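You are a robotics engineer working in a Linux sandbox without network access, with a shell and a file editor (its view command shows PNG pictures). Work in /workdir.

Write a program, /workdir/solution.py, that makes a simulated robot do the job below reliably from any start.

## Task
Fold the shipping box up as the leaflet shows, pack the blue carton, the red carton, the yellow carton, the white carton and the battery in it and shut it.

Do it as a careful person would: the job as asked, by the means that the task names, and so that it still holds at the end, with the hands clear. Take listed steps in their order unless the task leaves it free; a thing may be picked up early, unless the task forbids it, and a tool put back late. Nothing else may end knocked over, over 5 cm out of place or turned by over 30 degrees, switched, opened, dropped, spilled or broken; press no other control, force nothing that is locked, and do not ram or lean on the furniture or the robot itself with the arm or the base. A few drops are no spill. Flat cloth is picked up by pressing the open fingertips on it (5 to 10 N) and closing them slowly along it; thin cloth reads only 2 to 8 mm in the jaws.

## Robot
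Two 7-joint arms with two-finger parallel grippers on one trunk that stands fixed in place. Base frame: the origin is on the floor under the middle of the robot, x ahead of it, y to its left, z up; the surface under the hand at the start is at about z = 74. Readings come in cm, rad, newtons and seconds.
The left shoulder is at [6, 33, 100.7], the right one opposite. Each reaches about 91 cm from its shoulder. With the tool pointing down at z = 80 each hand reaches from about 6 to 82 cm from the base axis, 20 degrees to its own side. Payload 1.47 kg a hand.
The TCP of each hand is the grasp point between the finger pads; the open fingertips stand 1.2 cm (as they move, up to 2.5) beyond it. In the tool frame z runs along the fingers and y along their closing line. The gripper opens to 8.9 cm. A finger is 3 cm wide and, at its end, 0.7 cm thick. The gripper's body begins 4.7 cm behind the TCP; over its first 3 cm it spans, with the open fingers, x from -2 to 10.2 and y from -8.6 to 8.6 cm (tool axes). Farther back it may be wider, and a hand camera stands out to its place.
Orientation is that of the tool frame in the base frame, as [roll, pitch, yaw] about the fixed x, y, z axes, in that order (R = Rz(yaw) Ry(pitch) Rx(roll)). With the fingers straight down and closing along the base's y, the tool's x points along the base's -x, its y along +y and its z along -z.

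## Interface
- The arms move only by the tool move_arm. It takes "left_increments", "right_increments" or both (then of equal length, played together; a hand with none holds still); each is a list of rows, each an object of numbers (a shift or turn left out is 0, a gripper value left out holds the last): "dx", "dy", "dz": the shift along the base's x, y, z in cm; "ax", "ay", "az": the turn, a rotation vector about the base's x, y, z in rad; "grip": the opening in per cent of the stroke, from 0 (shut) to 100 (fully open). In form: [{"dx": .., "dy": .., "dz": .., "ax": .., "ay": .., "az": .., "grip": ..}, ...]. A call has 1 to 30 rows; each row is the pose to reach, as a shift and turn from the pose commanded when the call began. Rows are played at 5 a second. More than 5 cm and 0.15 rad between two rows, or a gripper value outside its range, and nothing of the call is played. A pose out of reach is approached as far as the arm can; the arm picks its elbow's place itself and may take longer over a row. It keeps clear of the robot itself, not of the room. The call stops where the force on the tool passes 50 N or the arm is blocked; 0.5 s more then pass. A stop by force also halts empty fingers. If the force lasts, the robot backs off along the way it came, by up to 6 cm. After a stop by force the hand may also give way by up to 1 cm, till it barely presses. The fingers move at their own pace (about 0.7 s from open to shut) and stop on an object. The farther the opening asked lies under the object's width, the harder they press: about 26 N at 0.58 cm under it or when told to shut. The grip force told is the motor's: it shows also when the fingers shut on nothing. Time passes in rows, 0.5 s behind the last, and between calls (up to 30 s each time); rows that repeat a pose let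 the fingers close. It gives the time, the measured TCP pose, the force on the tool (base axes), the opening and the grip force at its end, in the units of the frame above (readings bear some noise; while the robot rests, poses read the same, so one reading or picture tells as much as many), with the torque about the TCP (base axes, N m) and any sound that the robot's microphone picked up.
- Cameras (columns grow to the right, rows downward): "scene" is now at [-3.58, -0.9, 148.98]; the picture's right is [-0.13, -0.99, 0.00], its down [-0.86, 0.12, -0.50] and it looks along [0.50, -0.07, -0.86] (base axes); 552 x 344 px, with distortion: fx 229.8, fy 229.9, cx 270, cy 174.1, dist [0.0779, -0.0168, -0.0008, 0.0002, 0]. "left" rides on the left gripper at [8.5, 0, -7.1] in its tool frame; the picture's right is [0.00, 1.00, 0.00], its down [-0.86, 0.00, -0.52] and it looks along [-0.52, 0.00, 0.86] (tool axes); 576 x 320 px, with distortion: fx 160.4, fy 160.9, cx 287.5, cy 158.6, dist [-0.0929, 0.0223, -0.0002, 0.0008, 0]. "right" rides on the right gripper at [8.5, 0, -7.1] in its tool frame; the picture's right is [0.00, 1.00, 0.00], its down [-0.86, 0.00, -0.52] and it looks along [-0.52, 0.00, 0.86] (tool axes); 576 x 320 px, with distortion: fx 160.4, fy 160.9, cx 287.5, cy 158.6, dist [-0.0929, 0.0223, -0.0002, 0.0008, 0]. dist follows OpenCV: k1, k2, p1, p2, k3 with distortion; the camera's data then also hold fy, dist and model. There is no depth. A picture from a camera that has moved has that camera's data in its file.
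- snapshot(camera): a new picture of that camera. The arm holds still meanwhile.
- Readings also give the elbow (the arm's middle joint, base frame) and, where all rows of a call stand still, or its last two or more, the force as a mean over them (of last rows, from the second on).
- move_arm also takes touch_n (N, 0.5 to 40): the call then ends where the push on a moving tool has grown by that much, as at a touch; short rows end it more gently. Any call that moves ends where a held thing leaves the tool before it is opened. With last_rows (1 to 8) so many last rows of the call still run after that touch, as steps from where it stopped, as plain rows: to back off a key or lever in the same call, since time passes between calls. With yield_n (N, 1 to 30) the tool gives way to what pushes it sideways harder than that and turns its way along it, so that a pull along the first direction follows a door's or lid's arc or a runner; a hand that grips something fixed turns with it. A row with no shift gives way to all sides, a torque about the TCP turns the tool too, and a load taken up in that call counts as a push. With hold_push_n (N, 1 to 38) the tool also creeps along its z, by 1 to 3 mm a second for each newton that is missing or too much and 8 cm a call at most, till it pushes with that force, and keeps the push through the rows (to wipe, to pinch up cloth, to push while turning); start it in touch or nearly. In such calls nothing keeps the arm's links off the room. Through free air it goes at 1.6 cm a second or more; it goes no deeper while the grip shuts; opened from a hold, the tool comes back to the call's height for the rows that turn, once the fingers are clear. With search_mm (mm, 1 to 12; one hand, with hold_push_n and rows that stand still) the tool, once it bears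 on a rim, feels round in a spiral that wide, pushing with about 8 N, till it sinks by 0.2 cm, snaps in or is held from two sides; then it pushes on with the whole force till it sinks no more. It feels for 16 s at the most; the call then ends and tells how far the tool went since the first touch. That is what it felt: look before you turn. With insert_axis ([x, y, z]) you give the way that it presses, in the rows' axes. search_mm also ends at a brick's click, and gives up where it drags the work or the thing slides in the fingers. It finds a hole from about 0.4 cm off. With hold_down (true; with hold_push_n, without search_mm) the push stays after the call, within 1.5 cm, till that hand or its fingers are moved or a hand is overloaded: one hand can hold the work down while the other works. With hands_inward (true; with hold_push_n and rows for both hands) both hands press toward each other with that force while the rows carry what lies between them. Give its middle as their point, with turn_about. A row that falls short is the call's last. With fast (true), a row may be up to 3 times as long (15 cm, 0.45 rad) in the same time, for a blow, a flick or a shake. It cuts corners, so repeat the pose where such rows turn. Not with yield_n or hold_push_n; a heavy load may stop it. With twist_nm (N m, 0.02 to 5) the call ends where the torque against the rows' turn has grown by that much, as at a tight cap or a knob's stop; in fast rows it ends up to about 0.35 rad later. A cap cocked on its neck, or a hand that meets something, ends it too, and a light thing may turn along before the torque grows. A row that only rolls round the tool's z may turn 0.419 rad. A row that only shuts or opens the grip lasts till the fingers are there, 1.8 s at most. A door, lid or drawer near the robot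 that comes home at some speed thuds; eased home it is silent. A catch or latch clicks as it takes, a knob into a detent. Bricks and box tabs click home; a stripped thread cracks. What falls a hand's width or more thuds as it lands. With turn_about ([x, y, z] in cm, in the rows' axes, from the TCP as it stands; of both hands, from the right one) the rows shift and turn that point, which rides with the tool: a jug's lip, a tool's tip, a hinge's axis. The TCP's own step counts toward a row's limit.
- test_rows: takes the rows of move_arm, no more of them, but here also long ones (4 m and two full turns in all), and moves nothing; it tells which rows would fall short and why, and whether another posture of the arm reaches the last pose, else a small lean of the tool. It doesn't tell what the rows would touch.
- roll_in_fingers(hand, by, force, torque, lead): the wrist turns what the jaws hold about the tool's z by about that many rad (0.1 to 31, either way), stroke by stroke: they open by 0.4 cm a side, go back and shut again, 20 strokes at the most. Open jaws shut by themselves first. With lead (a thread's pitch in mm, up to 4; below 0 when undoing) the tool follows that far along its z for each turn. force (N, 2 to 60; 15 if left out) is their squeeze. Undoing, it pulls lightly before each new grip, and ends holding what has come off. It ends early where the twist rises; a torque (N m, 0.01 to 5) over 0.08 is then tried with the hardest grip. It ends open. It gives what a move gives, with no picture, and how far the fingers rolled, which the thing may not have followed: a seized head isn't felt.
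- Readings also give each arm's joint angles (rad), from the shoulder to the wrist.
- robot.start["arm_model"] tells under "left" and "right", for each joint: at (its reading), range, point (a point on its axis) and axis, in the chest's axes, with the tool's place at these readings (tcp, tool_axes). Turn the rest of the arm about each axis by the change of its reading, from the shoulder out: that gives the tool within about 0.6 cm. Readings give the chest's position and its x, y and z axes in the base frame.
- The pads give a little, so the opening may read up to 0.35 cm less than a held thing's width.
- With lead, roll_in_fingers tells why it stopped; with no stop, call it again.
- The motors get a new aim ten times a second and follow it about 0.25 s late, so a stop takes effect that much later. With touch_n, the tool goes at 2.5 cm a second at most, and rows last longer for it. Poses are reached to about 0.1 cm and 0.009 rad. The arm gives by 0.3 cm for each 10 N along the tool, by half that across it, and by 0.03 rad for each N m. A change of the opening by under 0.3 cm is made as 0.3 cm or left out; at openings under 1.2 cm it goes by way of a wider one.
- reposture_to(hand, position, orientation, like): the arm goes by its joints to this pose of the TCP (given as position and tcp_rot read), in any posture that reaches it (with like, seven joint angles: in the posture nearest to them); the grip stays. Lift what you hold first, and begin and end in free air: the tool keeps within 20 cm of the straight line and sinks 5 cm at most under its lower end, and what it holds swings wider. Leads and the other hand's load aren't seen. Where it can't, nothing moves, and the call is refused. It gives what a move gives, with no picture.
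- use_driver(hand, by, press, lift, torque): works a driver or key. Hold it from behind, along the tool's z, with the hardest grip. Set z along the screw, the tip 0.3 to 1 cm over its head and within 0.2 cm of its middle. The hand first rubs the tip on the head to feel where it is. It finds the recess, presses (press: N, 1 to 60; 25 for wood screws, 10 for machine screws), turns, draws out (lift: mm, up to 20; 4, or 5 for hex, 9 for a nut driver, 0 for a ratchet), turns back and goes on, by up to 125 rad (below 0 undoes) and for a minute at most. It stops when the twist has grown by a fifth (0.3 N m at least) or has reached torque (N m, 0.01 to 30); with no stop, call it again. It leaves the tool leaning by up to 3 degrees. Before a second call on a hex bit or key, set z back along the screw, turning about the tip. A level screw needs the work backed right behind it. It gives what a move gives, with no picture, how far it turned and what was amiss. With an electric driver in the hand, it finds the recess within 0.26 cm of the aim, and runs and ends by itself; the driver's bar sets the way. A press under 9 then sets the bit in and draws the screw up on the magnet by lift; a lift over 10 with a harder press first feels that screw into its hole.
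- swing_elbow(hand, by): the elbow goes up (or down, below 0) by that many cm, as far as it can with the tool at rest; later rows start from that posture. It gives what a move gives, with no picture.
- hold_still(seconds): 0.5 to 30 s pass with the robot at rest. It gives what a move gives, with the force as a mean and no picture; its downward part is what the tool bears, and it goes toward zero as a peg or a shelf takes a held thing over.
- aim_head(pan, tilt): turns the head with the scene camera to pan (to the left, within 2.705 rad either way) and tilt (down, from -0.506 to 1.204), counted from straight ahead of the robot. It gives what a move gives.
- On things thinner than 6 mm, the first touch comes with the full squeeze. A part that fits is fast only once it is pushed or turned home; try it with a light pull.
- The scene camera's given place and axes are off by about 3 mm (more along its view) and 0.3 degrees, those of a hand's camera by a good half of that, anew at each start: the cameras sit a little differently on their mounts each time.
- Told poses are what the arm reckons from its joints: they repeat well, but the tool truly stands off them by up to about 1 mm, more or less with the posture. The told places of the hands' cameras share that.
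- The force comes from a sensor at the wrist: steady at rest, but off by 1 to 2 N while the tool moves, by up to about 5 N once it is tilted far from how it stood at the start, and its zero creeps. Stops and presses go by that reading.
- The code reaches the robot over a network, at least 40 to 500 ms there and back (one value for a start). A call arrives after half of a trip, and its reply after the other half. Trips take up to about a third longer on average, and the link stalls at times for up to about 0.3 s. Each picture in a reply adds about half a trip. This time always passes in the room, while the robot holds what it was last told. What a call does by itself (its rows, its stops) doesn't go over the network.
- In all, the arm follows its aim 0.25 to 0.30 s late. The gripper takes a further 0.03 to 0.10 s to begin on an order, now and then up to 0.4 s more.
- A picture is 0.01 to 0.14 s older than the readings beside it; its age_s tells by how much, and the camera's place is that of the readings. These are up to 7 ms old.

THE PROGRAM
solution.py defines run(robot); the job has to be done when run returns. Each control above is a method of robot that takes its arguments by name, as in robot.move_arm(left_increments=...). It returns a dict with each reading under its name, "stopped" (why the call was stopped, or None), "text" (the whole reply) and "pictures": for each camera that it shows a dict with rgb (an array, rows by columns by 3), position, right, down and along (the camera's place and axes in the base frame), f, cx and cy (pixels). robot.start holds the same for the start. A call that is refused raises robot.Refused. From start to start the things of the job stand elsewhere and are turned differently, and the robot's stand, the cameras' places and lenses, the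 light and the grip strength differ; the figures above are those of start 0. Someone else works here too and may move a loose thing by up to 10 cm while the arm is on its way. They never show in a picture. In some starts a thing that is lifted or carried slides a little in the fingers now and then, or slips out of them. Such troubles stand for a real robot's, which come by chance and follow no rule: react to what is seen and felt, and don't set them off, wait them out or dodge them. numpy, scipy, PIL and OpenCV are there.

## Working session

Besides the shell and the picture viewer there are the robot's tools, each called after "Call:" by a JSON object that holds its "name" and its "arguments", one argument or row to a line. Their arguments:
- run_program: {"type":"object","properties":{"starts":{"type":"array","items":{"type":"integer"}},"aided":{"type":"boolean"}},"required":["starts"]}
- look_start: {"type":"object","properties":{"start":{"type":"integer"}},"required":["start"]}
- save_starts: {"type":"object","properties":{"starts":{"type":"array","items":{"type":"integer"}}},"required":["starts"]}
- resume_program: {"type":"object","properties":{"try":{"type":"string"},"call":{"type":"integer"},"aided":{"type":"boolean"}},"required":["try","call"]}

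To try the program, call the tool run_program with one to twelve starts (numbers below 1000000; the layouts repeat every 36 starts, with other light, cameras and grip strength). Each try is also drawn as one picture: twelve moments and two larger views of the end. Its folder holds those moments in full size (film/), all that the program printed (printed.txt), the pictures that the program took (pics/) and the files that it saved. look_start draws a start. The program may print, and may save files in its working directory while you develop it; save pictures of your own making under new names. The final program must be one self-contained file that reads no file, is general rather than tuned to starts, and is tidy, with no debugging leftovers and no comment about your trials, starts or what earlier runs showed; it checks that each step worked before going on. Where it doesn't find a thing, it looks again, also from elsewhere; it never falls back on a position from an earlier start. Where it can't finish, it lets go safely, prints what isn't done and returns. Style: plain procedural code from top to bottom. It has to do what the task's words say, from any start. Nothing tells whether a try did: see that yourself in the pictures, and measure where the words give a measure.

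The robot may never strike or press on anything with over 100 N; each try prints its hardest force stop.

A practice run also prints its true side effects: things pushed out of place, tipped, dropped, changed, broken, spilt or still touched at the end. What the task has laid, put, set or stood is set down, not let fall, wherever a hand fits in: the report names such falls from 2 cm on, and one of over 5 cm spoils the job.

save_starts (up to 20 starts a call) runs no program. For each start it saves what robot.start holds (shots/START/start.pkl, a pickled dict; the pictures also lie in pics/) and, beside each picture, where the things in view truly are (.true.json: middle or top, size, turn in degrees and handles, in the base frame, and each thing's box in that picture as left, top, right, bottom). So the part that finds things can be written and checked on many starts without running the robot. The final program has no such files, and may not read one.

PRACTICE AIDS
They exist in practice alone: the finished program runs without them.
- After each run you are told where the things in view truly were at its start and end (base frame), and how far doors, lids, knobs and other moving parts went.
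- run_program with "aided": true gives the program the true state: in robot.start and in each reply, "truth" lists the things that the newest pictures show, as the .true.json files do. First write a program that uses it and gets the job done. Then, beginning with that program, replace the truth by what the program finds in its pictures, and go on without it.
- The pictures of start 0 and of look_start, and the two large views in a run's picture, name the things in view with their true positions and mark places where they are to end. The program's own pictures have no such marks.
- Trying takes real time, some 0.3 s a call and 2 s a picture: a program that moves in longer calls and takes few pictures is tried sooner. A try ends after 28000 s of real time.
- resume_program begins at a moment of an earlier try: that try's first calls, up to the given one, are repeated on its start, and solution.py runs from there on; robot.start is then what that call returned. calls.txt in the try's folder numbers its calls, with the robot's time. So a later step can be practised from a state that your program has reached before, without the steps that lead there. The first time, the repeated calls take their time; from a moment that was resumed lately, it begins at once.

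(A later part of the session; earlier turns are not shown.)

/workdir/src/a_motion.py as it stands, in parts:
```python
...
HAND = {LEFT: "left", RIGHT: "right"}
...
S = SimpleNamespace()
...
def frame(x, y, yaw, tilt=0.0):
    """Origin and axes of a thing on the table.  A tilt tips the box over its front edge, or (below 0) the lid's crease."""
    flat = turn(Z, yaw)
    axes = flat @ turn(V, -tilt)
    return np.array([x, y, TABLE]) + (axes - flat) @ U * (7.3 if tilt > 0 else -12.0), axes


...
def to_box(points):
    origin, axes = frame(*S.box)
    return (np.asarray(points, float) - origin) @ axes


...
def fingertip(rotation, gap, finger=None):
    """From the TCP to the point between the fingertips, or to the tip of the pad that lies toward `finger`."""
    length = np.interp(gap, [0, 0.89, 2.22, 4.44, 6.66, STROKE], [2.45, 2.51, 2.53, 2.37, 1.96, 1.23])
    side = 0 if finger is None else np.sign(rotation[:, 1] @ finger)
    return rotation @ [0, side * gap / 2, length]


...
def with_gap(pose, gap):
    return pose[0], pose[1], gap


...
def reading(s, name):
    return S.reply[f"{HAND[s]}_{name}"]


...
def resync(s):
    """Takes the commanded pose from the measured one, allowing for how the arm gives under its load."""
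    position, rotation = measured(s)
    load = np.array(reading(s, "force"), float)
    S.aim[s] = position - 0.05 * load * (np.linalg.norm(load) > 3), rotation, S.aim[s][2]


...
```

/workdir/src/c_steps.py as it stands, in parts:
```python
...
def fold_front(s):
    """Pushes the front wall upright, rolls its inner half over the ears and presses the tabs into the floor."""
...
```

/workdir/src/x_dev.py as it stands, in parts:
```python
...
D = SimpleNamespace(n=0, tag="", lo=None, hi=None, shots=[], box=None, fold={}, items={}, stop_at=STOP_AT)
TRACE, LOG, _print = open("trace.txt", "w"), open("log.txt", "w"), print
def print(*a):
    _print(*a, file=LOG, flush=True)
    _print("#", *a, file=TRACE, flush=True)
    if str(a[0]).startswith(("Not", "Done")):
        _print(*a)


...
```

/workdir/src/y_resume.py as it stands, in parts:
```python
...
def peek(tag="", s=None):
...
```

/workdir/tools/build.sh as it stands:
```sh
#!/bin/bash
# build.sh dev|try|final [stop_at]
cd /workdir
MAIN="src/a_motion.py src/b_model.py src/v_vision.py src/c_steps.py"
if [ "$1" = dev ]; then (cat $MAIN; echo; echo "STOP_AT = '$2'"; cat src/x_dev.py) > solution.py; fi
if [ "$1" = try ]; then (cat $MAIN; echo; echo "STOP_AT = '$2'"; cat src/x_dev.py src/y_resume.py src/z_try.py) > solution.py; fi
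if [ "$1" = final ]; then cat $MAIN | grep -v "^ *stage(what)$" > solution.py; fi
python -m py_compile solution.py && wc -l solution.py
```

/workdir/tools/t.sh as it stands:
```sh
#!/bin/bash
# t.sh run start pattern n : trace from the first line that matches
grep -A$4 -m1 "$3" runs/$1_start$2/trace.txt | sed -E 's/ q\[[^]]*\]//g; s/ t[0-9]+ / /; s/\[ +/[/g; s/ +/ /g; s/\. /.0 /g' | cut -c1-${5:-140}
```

```bash
cd /workdir && grep -h "lift_side\|brace" runs/059_start2/trace.txt | sed -E 's/ q\[[^]]*\]//g; s/ t[0-9]+ / /; s/\[ +/[/g; s/ +/ /g; s/\. /.0 /g' | sed -n 8,14p; grep -h "^c5[0-3] " runs/059_start2/trace.txt | sed -E 's/ q\[[^]]*\]//g; s/ t[0-9]+ / /; s/\[ +/[/g; s/ +/ /g; s/\. /.0 /g'; cat > tools/lifts.py <<'E'
import sys,re,glob,numpy as np
for d in sorted(glob.glob('/workdir/runs/%s_start*'%sys.argv[1])):
    L=[l for l in open(d+'/trace.txt') if ' lift_side/' in l]; out=[]
    for k in range(0,len(L)-4,5):
        P=[[np.array(re.findall(r'-?\d+\.?\d*',h.split('q[')[0].split('/')[-1].split(' ',1)[-1] if i==0 else h.split('q[')[0]),float) for i,h in enumerate(l.split(' | '))] for l in L[k:k+5]]
        i=int(P[0][1][3]>3); s=1-2*i
        a,b,c=P[1][i],P[2][i],P[3][i]
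        out.append('%s Fz%.0f z%.1f | v%.1f Fv%.0f Fz%.0f | Fv%.1f'%('LR'[i],a[6],a[2],s*b[1]+b[3]/2,s*b[5],b[6],s*c[5]))
    print(d.split('_')[-1],'   '.join(out))
E
python tools/lifts.py 059; python tools/lifts.py 058
```

```text
c41 brace/808 [10.6 18.3 17.1] g0.00 F[-0.5 0.4 -0.1] | [1.6 -1.8 0.3] g0.00 F[-13.0 -2.2 31.7]
c44 brace/808 [10.6 17.9 17.1] g0.00 F[-0.4 0.4 -0.1] | [1.7 -2.1 0.3] g0.00 F[5.4 -0.9 19.8]
c45 lift_side/942 [0.0 10.0 1.2] g6.03 F[-0.4 0.4 0.2] | [1.6 -2.1 0.3] g0.00 F[5.9 -1.0 18.8]
c46 lift_side/944 [0.0 11.7 0.4] g6.12 F[-2.4 3.0 9.9] | [1.6 -2.1 0.3] g0.00 F[5.8 -1.0 18.8]
c47 lift_side/946 [0.1 10.7 0.4] g6.24 F[0.2 9.7 7.9] | [1.6 -2.1 0.3] g0.00 F[5.5 -1.3 19.1]
c48 lift_side/948 [-0.1 9.8 3.7] g6.33 F[-1.6 15.5 4.2] | [1.5 -2.3 0.3] g0.00 F[2.2 -4.9 20.9]
c49 lift_side/950 [-0.0 11.3 4.7] g6.03 F[-0.4 0.2 0.0 ] | [1.5 -2.3 0.3] g0.00 F[1.7 -4.7 21.7]
c50 fold_side/966 [-0.1 6.3 2.8] g0.00 F[-0.4 0.3 0.0 ] | [1.5 -2.4 0.3] g0.00 F[1.6 -4.2 21.3]
c51 fold_side/968 [-0.1 6.4 2.8] g0.00 F[-0.6 0.5 0.0 ] | [1.5 -2.3 0.3] g0.00 F[1.4 -4.3 21.5]
c52 fold_side/969 [0.0 14.1 9.1] g0.00 F[-0.4 0.4 -0.1] | [1.5 -2.3 0.3] g0.00 F[1.2 -4.8 21.4]
c53 park/254 [10.6 18.2 17.0 ] g0.00 F[-0.5 0.4 -0.1] | [1.5 -2.3 0.3] g0.00 F[1.6 -4.0 21.4]
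start1 R Fz8 z0.3 | v13.9 Fv9 Fz6 | Fv14.0   L Fz10 z0.3 | v13.9 Fv10 Fz6 | Fv17.0
start10 L Fz6 z0.3 | v14.0 Fv7 Fz5 | Fv12.3   R Fz9 z0.3 | v13.9 Fv11 Fz7 | Fv14.9
start12 L Fz8 z0.3 | v13.9 Fv8 Fz3 | Fv15.5   R Fz8 z0.4 | v13.9 Fv9 Fz7 | Fv14.8
start15 R Fz6 z0.3 | v14.0 Fv7 Fz4 | Fv13.9   L Fz8 z0.4 | v13.9 Fv9 Fz7 | Fv15.4
start17 L Fz6 z0.3 | v14.0 Fv7 Fz3 | Fv13.4   R Fz5 z0.3 | v13.8 Fv9 Fz8 | Fv13.5
start2 R Fz6 z0.3 | v13.9 Fv8 Fz4 | Fv12.0   L Fz10 z0.4 | v13.8 Fv10 Fz8 | Fv15.5   L Fz10 z0.4 | v13.6 Fv8 Fz9 | Fv4.7
start21 L Fz8 z0.3 | v14.0 Fv8 Fz5 | Fv12.8   R Fz9 z0.4 | v13.9 Fv10 Fz8 | Fv15.7
start28 R Fz6 z0.4 | v13.9 Fv6 Fz5 | Fv15.4   L Fz6 z0.4 | v13.9 Fv8 Fz4 | Fv14.4
start33 R Fz5 z0.3 | v13.9 Fv6 Fz4 | Fv13.1   L Fz7 z0.4 | v13.9 Fv9 Fz7 | Fv15.3
start35 L Fz5 z0.3 | v13.9 Fv7 Fz2 | Fv11.3   R Fz7 z0.4 | v14.0 Fv11 Fz9 | Fv15.4
start5 R Fz6 z0.3 | v13.9 Fv7 Fz4 | Fv14.4   L Fz6 z0.4 | v13.9 Fv7 Fz7 | Fv13.3
start8 R Fz8 z0.2 | v14.0 Fv10 Fz6 | Fv13.6   L Fz9 z0.3 | v13.8 Fv7 Fz5 | Fv15.8
start13 R Fz6 z0.3 | v13.9 Fv7 Fz4 | Fv13.2   L Fz6 z0.4 | v13.9 Fv10 Fz8 | Fv16.5
start34 L Fz6 z0.4 | v13.9 Fv6 Fz3 | Fv13.4   R Fz7 z0.4 | v14.0 Fv11 Fz8 | Fv15.2
start7 R Fz6 z0.3 | v13.9 Fv6 Fz5 | Fv12.8   L Fz9 z0.3 | v13.9 Fv10 Fz8 | Fv16.3
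start9 L Fz6 z0.3 | v14.0 Fv7 Fz4 | Fv12.4   R Fz7 z0.3 | v13.9 Fv10 Fz7 | Fv15.1
```

```bash
cd /workdir && cat > tools/front.py <<'E'
import sys,re,glob,numpy as np
for d in sorted(sum((glob.glob('/workdir/runs/%s_start*'%a) for a in sys.argv[1:]),[])):
    T=open(d+'/trace.txt').read().split('# == locking the front wall')
    for prev,t in zip(T,T[1:]):
        L=[l for l in t.split('# ==')[0].split('\n') if ' fold_front/' in l]
        look=[l for l in prev.split('\n') if ' box ' in l][-1]
        P=[[np.array(re.findall(r'-?\d+\.?\d*',h.split('q[')[0].split('/')[-1].split(' ',1)[-1] if i==0 else h.split('q[')[0]),float) for i,h in enumerate(l.split(' | '))] for l in L]
        if not P: continue
        i=int(abs(P[0][1][1])<abs(P[0][0][1]))
        print(d.split('_')[-1][5:],'LR'[i],' '.join(re.findall(r'err \S+|fw=\S+|iw=\S+|[lr]s=\S+',look)),' | '.join('%.1f %.1f g%.2f F%.0f,%.0f'%(p[i][0],p[i][2],p[i][3],p[i][4],p[i][6]) for p in P[2:]),'OK' if 'click, click' in t.split('# ==')[0] else '<<<')
E
python tools/front.py 058 059
```

```text
13 R err 0.01 fw=40 iw=27 ls=93 rs=79 -5.3 5.1 g3.92 F4,12 | -6.3 3.4 g2.24 F2,12 | -6.8 3.0 g1.12 F-8,17 | -6.7 2.8 g0.92 F-3,12 OK
34 L err 0.02 fw=38 iw=29 ls=78 rs=92 -5.2 5.1 g3.92 F2,16 | -6.4 3.1 g2.15 F2,7 | -6.8 2.7 g1.11 F-7,12 | -6.7 2.5 g0.93 F-1,6 OK
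7 R err 0.04 fw=40 iw=20 ls=93 rs=78 -5.3 5.1 g4.00 F3,13 | -6.3 3.5 g2.29 F2,12 | -6.7 3.1 g1.32 F-7,16 | -6.6 2.9 g0.92 F-3,12 OK
9 L err 0.04 fw=39 iw=26 ls=78 rs=92 -5.3 5.1 g4.02 F3,13 | -6.4 3.2 g2.07 F2,8 | -6.8 2.8 g1.09 F-6,11 OK
1 R err 0.03 fw=39 iw=24 ls=93 rs=79 -5.2 5.1 g4.00 F3,16 | -5.7 4.1 g3.75 F0,2 | -6.4 3.0 g2.08 F4,6 | -6.8 2.7 g0.92 F-6,14 OK
10 L err 0.01 fw=40 iw=19 ls=79 rs=91 -6.1 4.0 g3.71 F-2,1 | -6.4 4.0 g1.63 F-6,26 <<<
10 L err 0.09 fw=48 iw=17 ls=79 rs=79 -5.2 5.1 g3.88 F2,14 | -6.2 3.6 g2.35 F1,15 | -6.7 3.1 g1.16 F-8,17 | -6.6 2.9 g0.92 F-3,13 OK
12 L err 0.09 fw=37(40) iw=25 ls=79 rs=92 -5.8 4.2 g3.85 F1,3 | -6.2 3.6 g2.64 F3,17 | -6.5 3.1 g1.76 F-5,20 | -6.8 2.7 g0.99 F-5,12 OK
15 R err -0.03 fw=39 iw=24 ls=92 rs=78 -5.3 5.1 g4.00 F3,11 | -6.4 3.4 g2.12 F1,9 | -6.8 3.0 g1.07 F-8,14 OK
17 L err 0.04 fw=40 iw=22 ls=78 rs=92 -6.0 4.1 g3.93 F-1,0 | -7.0 3.8 g2.00 F-17,40 <<<
17 L err -0.02 fw=46 iw=23 ls=79 rs=79 -5.2 5.0 g4.00 F5,12 | -6.5 3.0 g2.08 F4,4 | -6.8 2.6 g1.09 F-4,10 OK
2 R err -0.03 fw=39 iw=23 ls=92 rs=62 -5.7 4.5 g4.11 F-0,7 | -6.4 3.4 g3.21 F-1,2 | -6.5 3.1 g3.36 F-1,4 | -6.5 2.9 g3.45 F0,11 <<<
2 R err -0.04 fw=52 iw=42 ls=82 rs=78 -5.2 5.2 g4.05 F4,14 | -6.4 3.0 g2.07 F3,7 | -6.8 2.6 g0.96 F-5,11 OK
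21 L err 0.08 fw=39 iw=26 ls=79 rs=92 -5.2 5.2 g4.00 F2,17 | -6.4 3.3 g2.20 F0,14 | -6.8 2.8 g0.96 F-7,15 OK
28 R err 0.02 fw=39 iw=26 ls=91 rs=79 -5.2 5.1 g3.96 F3,14 | -6.3 3.4 g2.28 F1,12 | -6.7 3.0 g1.16 F-7,15 | -6.7 2.8 g0.92 F-5,11 OK
33 R err -0.10 fw=40 iw=23 ls=92 rs=80 -5.7 4.4 g3.76 F2,4 | -6.3 3.5 g2.28 F1,13 | -6.7 3.1 g1.32 F-7,17 | -6.6 2.9 g0.92 F-2,11 OK
35 L err -0.06 fw=39 iw=23 ls=79 rs=92 -6.0 4.1 g3.92 F-2,0 | -6.4 3.9 g1.66 F-5,22 | -6.6 3.8 g0.50 F-12,29 <<<
35 L err -0.08 fw=50 iw=14 ls=78 rs=81 -5.7 4.3 g3.74 F0,3 | -6.2 3.6 g2.30 F1,14 | -6.7 3.1 g1.19 F-7,17 | -6.5 2.9 g0.94 F-2,11 OK
5 R err -0.18 fw=39 iw=15 ls=92 rs=79 -5.2 5.0 g3.88 F3,12 | -6.3 3.2 g2.04 F2,7 | -6.8 2.9 g1.00 F-8,15 OK
8 R err -0.07 fw=40 iw=21 ls=92 rs=78 -5.2 5.0 g4.04 F2,20 | -6.4 3.0 g2.08 F4,7 | -6.8 2.5 g1.04 F-4,7 OK
```

```bash
cd /workdir && for s in 16 25 32 4 7 9; do grep " fold_front/" runs/056_start$s/trace.txt | sed -E 's/ q\[[^]]*\]//g; s/ t[0-9]+ / /; s/\[ +/[/g; s/ +/ /g; s/\. /.0 /g' | sed -n 3,4p; done; grep "== locking" runs/059_start{10,21}/log.txt; cat > src/z_try.py <<'E'


def trial():
    s = -S.holder[0]
    real = globals()["play"]
    def spy(paths, *a, **k):
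        path = paths.get(s)
        if isinstance(path, list) and sys._getframe(1).f_code.co_name == "fold_front" and len(path) in (8, 9):
            for n in range(0, len(path), 3):
                real({s: path[n:n + 3]})
                want = path[min(n + 2, len(path) - 1)]
                peek("%s" % (to_box(want[0]) + fingertip(frame(*S.box)[1].T @ want[1], want[2]))[::2], s)
            return
        r = real(paths, *a, **k)
        if s in paths and sys._getframe(1).f_code.co_name == "fold_front": peek("", s)
        return r
    globals()["play"] = spy
    peek("rest", s)
    fold_front(s)
    _print(S.clicks)
E
tools/res.sh 059_start10 $(grep -m1 "== locking" runs/059_start10/log.txt | sed -E 's/.*call ([0-9]+).*/\1/')
```

```text
c107 fold_front/658 [-5.4 1.2 5.0 ] g3.92 F[2.3 0.7 9.2] | [2.8 -9.1 0.9] g0.32 F[1.2 0.2 6.7]
c108 fold_front/658 [-6.4 1.2 3.5] g2.16 F[1.2 0.1 9.5] | [2.7 -9.1 0.9] g0.28 F[0.8 0.1 6.3]
c96 fold_front/658 [-5.3 1.2 5.2] g4.00 F[2.9 -1.7 12.5] | [2.6 -9.1 0.8] g0.28 F[0.8 1.1 5.2]
c97 fold_front/658 [-6.3 1.2 3.4] g2.24 F[2.1 -1.0 10.6] | [2.6 -9.1 0.8] g0.28 F[0.6 0.2 7.9]
c96 fold_front/658 [2.8 9.1 0.9] g0.30 F[0.8 -0.0 5.7] | [-5.2 -1.2 5.1] g3.84 F[1.7 -1.6 17.9]
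c97 fold_front/658 [2.7 9.0 0.9] g0.27 F[0.1 0.1 6.2] | [-6.4 -1.2 2.9] g2.01 F[3.6 -0.1 5.5]
c96 fold_front/658 [-5.2 1.2 5.1] g3.96 F[1.7 1.0 15.9] | [2.7 -9.2 0.8] g0.32 F[0.9 0.2 4.7]
c97 fold_front/658 [-6.3 1.2 3.2] g2.16 F[2.3 0.4 9.5] | [2.7 -9.1 0.8] g0.32 F[0.6 0.7 4.6]
c94 fold_front/658 [2.6 9.1 0.8] g0.33 F[0.7 -0.4 0.2] | [-5.7 -1.2 4.5] g3.81 F[0.1 0.3 2.4]
c96 fold_front/658 [2.6 8.9 0.8] g0.29 F[-1.8 -0.3 6.6] | [-6.4 -1.2 3.4] g2.44 F[1.7 0.5 12.3]
c95 fold_front/658 [-5.2 1.3 5.1] g4.06 F[3.9 -0.3 11.7] | [2.8 -9.1 0.9] g0.31 F[0.9 -0.5 7.6]
c96 fold_front/658 [-6.4 1.2 3.1] g1.99 F[3.5 -0.8 5.6] | [2.7 -9.1 0.9] g0.27 F[0.5 -0.6 7.6]
runs/059_start10/log.txt:== locking the front wall  (call 100, t=209)
runs/059_start10/log.txt:== locking the front wall  (call 111, t=235)
runs/059_start21/log.txt:== locking the front wall  (call 97, t=203)
1780 solution.py
```

Call:
{"name": "resume_program", "arguments": {
  "try": "059_start10",
  "call": 100,
  "aided": true
}}

```text
start 10: the program ran to its end; ended at 247 s after 47 calls; force stops 0; side effects: none; picture: runs/061_start10/film.png
truly, at the start (base frame, cm): shipping box middle [51.7, -1.0, 74.1], turned -110.0 degrees; carton middle [41.9, -18.8, 75.0], turned 76.0 degrees; shipping box inside top [51.9, -1.1, 74.3], turned -110.0 degrees; carton middle [76.1, 14.9, 75.0], turned 180.0 degrees; carton middle [87.3, -12.9, 74.9], turned 63.0 degrees; carton middle [85.4, 14.4, 75.0], turned 25.0 degrees; battery middle [63.2, 22.3, 74.8], turned 58.0 degrees; shipping box left front ear middle [46.4, 13.2, 74.1], turned to -0.0 degrees (shut 90.0, open 0.0); shipping box left side middle [55.6, 9.9, 74.1], turned to 0.0 degrees (shut 90.0, open 0.0); polish bottle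 middle [49.2, 37.0, 78.4], turned -90.0 degrees; shipping box front wall middle [42.7, 2.2, 74.1], turned to -0.0 degrees (shut 90.0, open 0.0); shipping box wall top middle [40.1, 3.1, 74.1], turned to -0.0 degrees (shut 90.0, open 0.0); shipping box inner wall middle [37.6, 4.0, 74.1], turned to -0.0 degrees (shut 90.0, open 0.0); shipping box right side middle [47.9, -11.9, 74.1], turned to 0.0 degrees (shut 90.0, open 0.0); shipping box right front ear middle [38.7, -8.6, 74.1], turned to -0.0 degrees (shut 90.0, open 0.0); pick tin middle [42.2, 40.5, 75.4], turned -90.0 degrees
truly, at the end (base frame, cm): shipping box middle [51.7, -0.4, 74.1], turned -109.0 degrees; carton middle [41.9, -18.8, 75.0], turned 76.0 degrees; shipping box inside top [51.8, -0.5, 74.3], turned -109.0 degrees; carton middle [76.1, 14.9, 75.0], turned 180.0 degrees; carton middle [87.3, -12.9, 74.9], turned 63.0 degrees; carton middle [85.4, 14.4, 75.0], turned 25.0 degrees; battery middle [63.2, 22.3, 74.8], turned 58.0 degrees; shipping box wall top middle [45.2, 1.9, 79.0], turned to 84.5 degrees (shut 90.0, open 0.0); shipping box inner wall middle [45.6, 1.7, 76.7], turned to 94.6 degrees (shut 90.0, open 0.0); shipping box front wall middle [44.9, 2.0, 76.6], turned to 89.4 degrees (shut 90.0, open 0.0); shipping box left front ear middle [47.3, 7.8, 76.6], turned to 89.6 degrees (shut 90.0, open 0.0); shipping box left side middle [54.7, 8.3, 76.6], turned to 89.1 degrees (shut 90.0, open 0.0); shipping box right side middle [48.7, -9.0, 76.6], turned to 90.8 degrees (shut 90.0, open 0.0); shipping box right back ear middle [57.6, -12.2, 76.5], turned to -1.2 degrees (shut 90.0, open 0.0); shipping box left back ear middle [63.7, 5.1, 76.5], turned to -0.4 degrees (shut 90.0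, open 0.0); shipping box back wall middle [60.7, -3.6, 74.2], turned to 0.0 degrees (shut 90.0, open 0.0)
truly, parts that move: shipping box left front ear turns from 90 (shut) to 0 (open) degrees: -0 at the start, -0.5 to 168.2 on the way, 89.6 at the end; shipping box left side turns from 90 (shut) to 0 (open) degrees: 0 at the start, 0 to 134.4 on the way, 89.1 at the end; shipping box front wall turns from 90 (shut) to 0 (open) degrees: -0 at the start, -0 to 91.2 on the way, 89.4 at the end; shipping box wall top turns from 90 (shut) to 0 (open) degrees: -0 at the start, -0 to 85.8 on the way, 84.5 at the end; shipping box inner wall turns from 90 (shut) to 0 (open) degrees: -0 at the start, -0 to 124.3 on the way, 94.6 at the end; shipping box right side turns from 90 (shut) to 0 (open) degrees: 0 at the start, 0 to 135.5 on the way, 90.8 at the end; shipping box right front ear turns from 90 (shut) to 0 (open) degrees: -0 at the start, -2.2 to 166.7 on the way, 89.6 at the end; shipping box left back ear turns from 90 (shut) to 0 (open) degrees: 0 at the start, -0.5 to 0.1 on the way, -0.4 at the end
rest fw40 wt1 iw23 snan/91 e96/95 d[-0.   0.1  0.5] [-6. 20. 17.] g0.00 [-0.1  0.2  0.1]
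 fw91 wt16 iw59 s78/91 e96/107 d[-0.   0.1  0.5] [-3.7  1.2  6.8] g0.00 [-2.9  0.3  3.5]
 fw87 wt15 iw65 s78/91 e96/95 d[-0.   0.1 -0.5] [-6.2  1.2  6.8] g5.30 [1.1 0.3 3.8]
[-6.3  5.6] fw87 wt15 iw79 s78/91 e96/95 d[-0.   0.1 -0.5] [-6.1  1.2  5.9] g5.30 [ 0.7 -0.4  3.6]
[-6.2  4.8] fw88 wt14 iw84 s80/91 e98/95 d[-0.   0.1 -0.5] [-5.8  1.2  5.4] g4.93 [ 1.9 -0.4  7.2]
[-6.  4.] fw91 wt12 iw108 s83/91 e91/95 d[-0.   0.1 -0.5] [-5.9  1.2  4.1] g3.81 [-0.4  0.6  3.6]
[-6.3  3.3] fw90 wt13 iw113 s83/91 e90/95 d[-0.1  0.   0.5] [-6.   1.2  3.7] g3.26 [ 3.2 -0.   4.8]
[-6.6  2.8] fw90 wt15 iw119 s84/91 e90/95 d[-0.1  0.   0.5] [-6.2  1.2  3.5] g2.72 [ 0.7  0.9 13. ]
[-6.8  2.6] fw90 wt20 iw124 s85/91 e90/93 d[-0.1  0.   0.5] [-6.5  1.2  3.4] g2.21 [ 0.8  0.7 13.5]
 fw91 wt51 iw124 s87/91 e90/90 d[-0.1  0.   0.5] [-6.9  1.2  3. ] g1.09 [-9.5  2.4 19.2]
2
```

```bash
cd /workdir && tools/t.sh 059 10 "^c101 " 5; cat > src/z_try.py <<'E'


def trial():
    s = -S.holder[0]
    for h in HAND:
        resync(h)
    S.aim[s] = with_gap(S.aim[s], reading(s, "finger_gap"))
    peek("now", s)
    P = [p[0] for p in D.shots]
    cv2.imwrite("peek.png", np.vstack([cv2.resize(list(p.values())[0]["rgb"], (1152, 640))[..., ::-1] for p in P[1:]]))
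E
tools/res.sh 059_start10 100
```

```text
c101 fold_front/1075 [-3.7 1.2 6.9] g0.00 F[-3.6 0.4 3.4] | [2.8 -9.1 0.8] g0.31 F[0.9 -0.4 5.3]
c102 fold_front/1076 [-6.4 1.2 6.5] g5.37 F[-1.4 0.8 1.9] | [2.8 -9.1 0.8] g0.31 F[1.3 -0.3 5.1]
c103 fold_front/1078 [-6.1 1.2 4.0 ] g3.71 F[-2.0 -0.3 1.0 ] | [2.8 -9.1 0.8] g0.31 F[1.4 -0.3 5.2]
c104 fold_front/1078 [-6.4 1.3 4.0 ] g1.63 F[-6.5 1.7 26.2] | [2.9 -9.1 0.8] g0.31 F[1.9 -0.1 4.7]
# locking the front wall: the inner wall jams
c105 back_off/1532 [-9.5 3.2 11.1] g3.60 F[-0.1 0.1 -0.4] | [2.8 -9.2 0.8] g0.31 F[1.3 -0.6 4.9]
1770 solution.py
```

Call:
{"name": "resume_program", "arguments": {
  "try": "059_start10",
  "call": 104,
  "aided": true
}}

```text
start 10: the program ran to its end; ended at 223 s after 3 calls; force stops 0; side effects: order box front is still touched; order box inner is still touched; order box right side is still touched; picture: runs/062_start10/film.png
truly, at the start (base frame, cm): shipping box middle [51.7, -1.0, 74.1], turned -110.0 degrees; carton middle [41.9, -18.8, 75.0], turned 76.0 degrees; shipping box inside top [51.9, -1.1, 74.3], turned -110.0 degrees; carton middle [76.1, 14.9, 75.0], turned 180.0 degrees; carton middle [87.3, -12.9, 74.9], turned 63.0 degrees; carton middle [85.4, 14.4, 75.0], turned 25.0 degrees; battery middle [63.2, 22.3, 74.8], turned 58.0 degrees; shipping box left front ear middle [46.4, 13.2, 74.1], turned to -0.0 degrees (shut 90.0, open 0.0); shipping box left side middle [55.6, 9.9, 74.1], turned to 0.0 degrees (shut 90.0, open 0.0); polish bottle middle [49.2, 37.0, 78.4], turned -90.0 degrees; shipping box front wall middle [42.7, 2.2, 74.1], turned to -0.0 degrees (shut 90.0, open 0.0); shipping box wall top middle [40.1, 3.1, 74.1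], turned to -0.0 degrees (shut 90.0, open 0.0); shipping box inner wall middle [37.6, 4.0, 74.1], turned to -0.0 degrees (shut 90.0, open 0.0); shipping box right side middle [47.9, -11.9, 74.1], turned to 0.0 degrees (shut 90.0, open 0.0); shipping box right front ear middle [38.7, -8.6, 74.1], turned to -0.0 degrees (shut 90.0, open 0.0); pick tin middle [42.2, 40.5, 75.4], turned -90.0 degrees
truly, at the end (base frame, cm): shipping box middle [51.6, -0.4, 74.1], turned -110.0 degrees; carton middle [41.9, -18.8, 75.0], turned 76.0 degrees; shipping box inside top [51.7, -0.4, 74.3], turned -110.0 degrees; carton middle [76.1, 14.9, 75.0], turned 180.0 degrees; carton middle [87.3, -12.9, 74.9], turned 63.0 degrees; carton middle [85.4, 14.4, 75.0], turned 25.0 degrees; battery middle [63.2, 22.3, 74.8], turned 58.0 degrees; shipping box wall top middle [44.8, 2.0, 79.3], turned to -8.3 degrees (shut 90.0, open 0.0); shipping box inner wall middle [44.4, 2.2, 82.0], turned to -2.2 degrees (shut 90.0, open 0.0); shipping box right side middle [48.5, -8.9, 76.6], turned to 91.0 degrees (shut 90.0, open 0.0); shipping box front wall middle [44.9, 2.0, 76.6], turned to 90.7 degrees (shut 90.0, open 0.0); shipping box left front ear middle [47.8, 8.2, 77.1], turned to 96.3 degrees (shut 90.0, open 0.0); shipping box right back ear middle [57.4, -12.2, 76.5], turned to -1.2 degrees (shut 90.0, open 0.0); shipping box right front ear middle [43.3, -4.0, 76.5], turned to 95.7 degrees (shut 90.0, open 0.0); shipping box left side middle [54.8, 8.7, 76.5], turned to 78.4 degrees (shut 90.0, open 0.0); shipping box back wall middle [60.6, -3.6, 74.1], turned to 0.0 degrees (shut 90.0, open 0.0)
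truly, parts that move: shipping box left front ear turns from 90 (shut) to 0 (open) degrees: -0 at the start, -0 to 96.4 on the way, 96.3 at the end; shipping box left side turns from 90 (shut) to 0 (open) degrees: 0 at the start, 0 to 78.4 on the way, 78.4 at the end; shipping box front wall turns from 90 (shut) to 0 (open) degrees: -0 at the start, -0 to 91.3 on the way, 90.7 at the end; shipping box wall top turns from 90 (shut) to 0 (open) degrees: -0 at the start, -8.4 to 16.5 on the way, -8.3 at the end; shipping box inner wall turns from 90 (shut) to 0 (open) degrees: -0 at the start, -2.2 to 58 on the way, -2.2 at the end; shipping box right side turns from 90 (shut) to 0 (open) degrees: 0 at the start, 0 to 91 on the way, 91 at the end; shipping box right front ear turns from 90 (shut) to 0 (open) degrees: -0 at the start, -0 to 107.8 on the way, 95.7 at the end; shipping box right back ear turns from 90 (shut) to 0 (open) degrees: -1.2 at the start, -1.2 to -1.2 on the way, -1.2 at the end
now fw91 wt-8 iw-2 s78/91 e96/96 d[ 0.1  0.  -0.5] [-6.4  1.4  4. ] g1.63 [-6.5  1.7 26.2]
```

```bash
cd /workdir && grep -B3 -A7 "NOTE c167" runs/059_start1/log.txt | cut -c1-120; grep "^c16[3-9] \|^c17[0-3] " runs/059_start1/trace.txt | sed -E 's/ t[0-9]+ / /; s/\[ +/[/g; s/ +/ /g; s/\. /.0 /g' | cut -d'|' -f1; sed -n '/packing the items/,$p' runs/059_start2/log.txt | cut -c1-110 | head -24; grep -B3 -A7 "NOTE c217" runs/059_start8/log.txt | cut -c1-110; grep -h -B2 "has moved" runs/059_start1[25]/log.txt
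```

```text
   L19 box 43.0 -0.1 -20 err 0.08 0.00 0.2 bw=39 flap=62 lbe=93 rlw=56
      q l1:3.0..3.1 l5:-3.0..-3.0
== folding the left lid wing  (call 165, t=428)
   NOTE c167 park: left hand out of reach, approached as far as the arm can: row 13 (row 13: joint 5, 7 at its end (1 is
folding the left lid wing: an arm fell short of its pose
   L20 box 42.9 -0.1 -20 err 0.01 0.02 -0.0 bw=40 flap=61 lbe=93 rlw=56
      q l1:0.7..3.0 l5:-3.0..-0.5 l7:0.7..3.1
== folding the left lid wing  (call 175, t=449)
   L21 box 43.0 -0.2 -20 err -0.09 -0.01 0.1 bw=40 flap=61 lbe=93 rlw=57
   L22 box 42.9 -0.3 20 err 0.01 -0.12 -0.1 bw=39 flap=61 lbe=93 rlw=56
   L23 box 42.9 -0.3 20 err 0.00 -0.06 -0.4 bw=40 flap=62 lbe=93 llw=58 rlw=59
c163 park/254 [-6.8 4.5 1.9] g0.97 F[0.5 -0.0 0.2] q[3.1 -0.6 -2.6 1.9 -3.0 -0.6 1.5] 
c166 let_go/864 [-6.8 7.5 8.2] g2.65 F[0.6 0.1 0.2] q[3.0 -0.5 -2.5 1.9 -2.9 -0.8 1.4] 
c167 park/254 [-6.0 17.9 16.0 ] g2.65 F[0.3 1.0 0.2] q[2.3 0.1 -2.0 2.2 -3.0 -0.6 3.1] 
c168 back_off/1532 [-6.0 17.9 16.0 ] g4.64 F[0.8 0.2 0.2] q[2.3 0.1 -2.0 2.2 -3.0 -0.6 3.1] 
c169 back_off/1532 [-6.0 17.9 16.0 ] g4.64 F[0.6 0.2 0.3] q[2.3 0.1 -2.0 2.2 -3.0 -0.6 3.1] 
c170 park/254 [-6.1 20.0 17.0 ] g0.00 F[0.5 0.1 0.3] q[1.9 0.4 -1.8 2.2 -2.7 -0.7 3.1] 
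c171 park/258 [-6.1 20.0 17.0 ] g0.00 F[0.5 0.3 0.2] q[0.7 -0.5 -0.3 2.7 -0.5 0.6 0.7] 
c172 recover/1515 [-6.1 20.2 17.1] g0.00 F[0.6 0.1 0.3] q[0.7 -0.5 -0.3 2.7 -0.5 0.6 0.7] 
== packing the items  (call 231, t=577)
   L28 blue carton [ -5.6 -24.9] -23 blu:0.2/-1
   L29 blue carton [ -5.7 -24.8] -23 blu:0.2/-1
   NOTE c239 carry: stopped in row 4 (right hand): the held thing left the tool
packing the items: stopped in row 4 (right hand): the held thing left the tool; the commanded pose is now the 
   L30 box 37.4 -1.5 -0 err -0.16 0.02 -0.1 bw=38 flap=63 lbe=93 llw=58 rlw=57
      q r4:2.7..3.0
== packing the items  (call 246, t=601)
   L31 blue carton [ -5.6 -25. ] -23 blu:0.2/-1
   L32 blue carton [ -5.8 -24.9] -23 blu:0.3/-1
   NOTE c254 carry: stopped in row 6 (right hand): the held thing left the tool
packing the items: stopped in row 6 (right hand): the held thing left the tool; the commanded pose is now the 
   L33 box 37.5 -1.5 -0 err -0.15 0.02 -0.0 bw=38 flap=63 lbe=93 llw=58 rlw=57
      q r4:2.6..3.0
== packing the items  (call 261, t=625)
   L34 blue carton [ -5.8 -24.5] -26 blu:0.2/-1
   L35 blue carton [ -5.9 -24.4] -26 blu:0.3/-1
   L36 blue carton [ 0.1 -5.5] 0 blu:0.5/-0
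   L37 box 37.4 -1.5 -0 err -0.17 0.01 -0.0 bw=38 flap=63 lbe=93 llw=58 rlw=57
      q r4:2.4..3.0
== packing the items  (call 277, t=656)
   L38 red carton [ 7.2 23. ] -88 red:0.1/0
   L39 red carton [ 7.1 23. ] -88 red:0.1/0
   L40 red carton [0.1 5.4] -0 red:0.3/-0
== packing the items  (call 209, t=495)
   L28 red carton [-1.7 20.1] 39 red:0.2/1
   L29 red carton [-1.7 20. ] 37 red:0.2/-1
   NOTE c217 carry: stopped in row 6 (left hand): the held thing left the tool
packing the items: stopped in row 6 (left hand): the held thing left the tool; the commanded pose is now the m
   L30 box 42.6 -1.1 -0 err -0.08 -0.02 -0.1 bw=40 flap=61 llw=57 rlw=57
== packing the items  (call 224, t=518)
   L31 red carton [-0.9 18.9] 34 red:0.1/1
   L32 red carton [-1.1 18.7] 33 red:0.3/0
   L33 red carton [0.3 5.5] 0 red:0.3/0
   L34 box 42.6 -1.1 -0 err -0.07 -0.04 -0.0 bw=40 flap=62 llw=57 rlw=58
   L32 yellow carton [ 29.4 -16.5] 60 yel:0.2/0
   L33 yellow carton [ 30.1 -20.4] 54 yel:1.1/0
packing the items: the yellow carton has moved
--
   L37 white carton [16.5 25.5] 40 whi:0.2/-1
   L38 white carton [21.4 27.7] 33 whi:0.6/-8
packing the items: the white carton has moved
```

```bash
cd /workdir; ls; ls src tools; wc -l src/*.py; cat tools/build.sh
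```

```text
__pycache__
exp.py
lib0.py
lib1.py
lib2.py
pics
runs
shots
solution.py
src
start0
steps.py
tools
view
src:
a_motion.py
b_model.py
c_steps.py
v_vision.py
x_aided.py
x_dev.py
y_resume.py
z_try.py

tools:
build.sh
cam.py
dry.py
ds.py
ears.py
fake.py
fake2.py
front.py
inc.sh
kin.py
lay.py
leaf.py
lifts.py
mont.py
moves.py
p.sh
parts.py
rect.py
replay.py
res.sh
room.py
showlook.py
sil.py
sub.py
summ.py
t.sh
v1.py
v2.py
v3.py
v4.py
   258 src/a_motion.py
   128 src/b_model.py
   806 src/c_steps.py
   416 src/v_vision.py
   146 src/x_aided.py
   123 src/x_dev.py
    27 src/y_resume.py
    10 src/z_try.py
  1914 total
#!/bin/bash
# build.sh dev|try|final [stop_at]
cd /workdir
MAIN="src/a_motion.py src/b_model.py src/v_vision.py src/c_steps.py"
if [ "$1" = dev ]; then (cat $MAIN; echo; echo "STOP_AT = '$2'"; cat src/x_dev.py) > solution.py; fi
if [ "$1" = try ]; then (cat $MAIN; echo; echo "STOP_AT = '$2'"; cat src/x_dev.py src/y_resume.py src/z_try.py) > solution.py; fi
if [ "$1" = final ]; then cat $MAIN | grep -v "^ *stage(what)$" > solution.py; fi
python -m py_compile solution.py && wc -l solution.py
```

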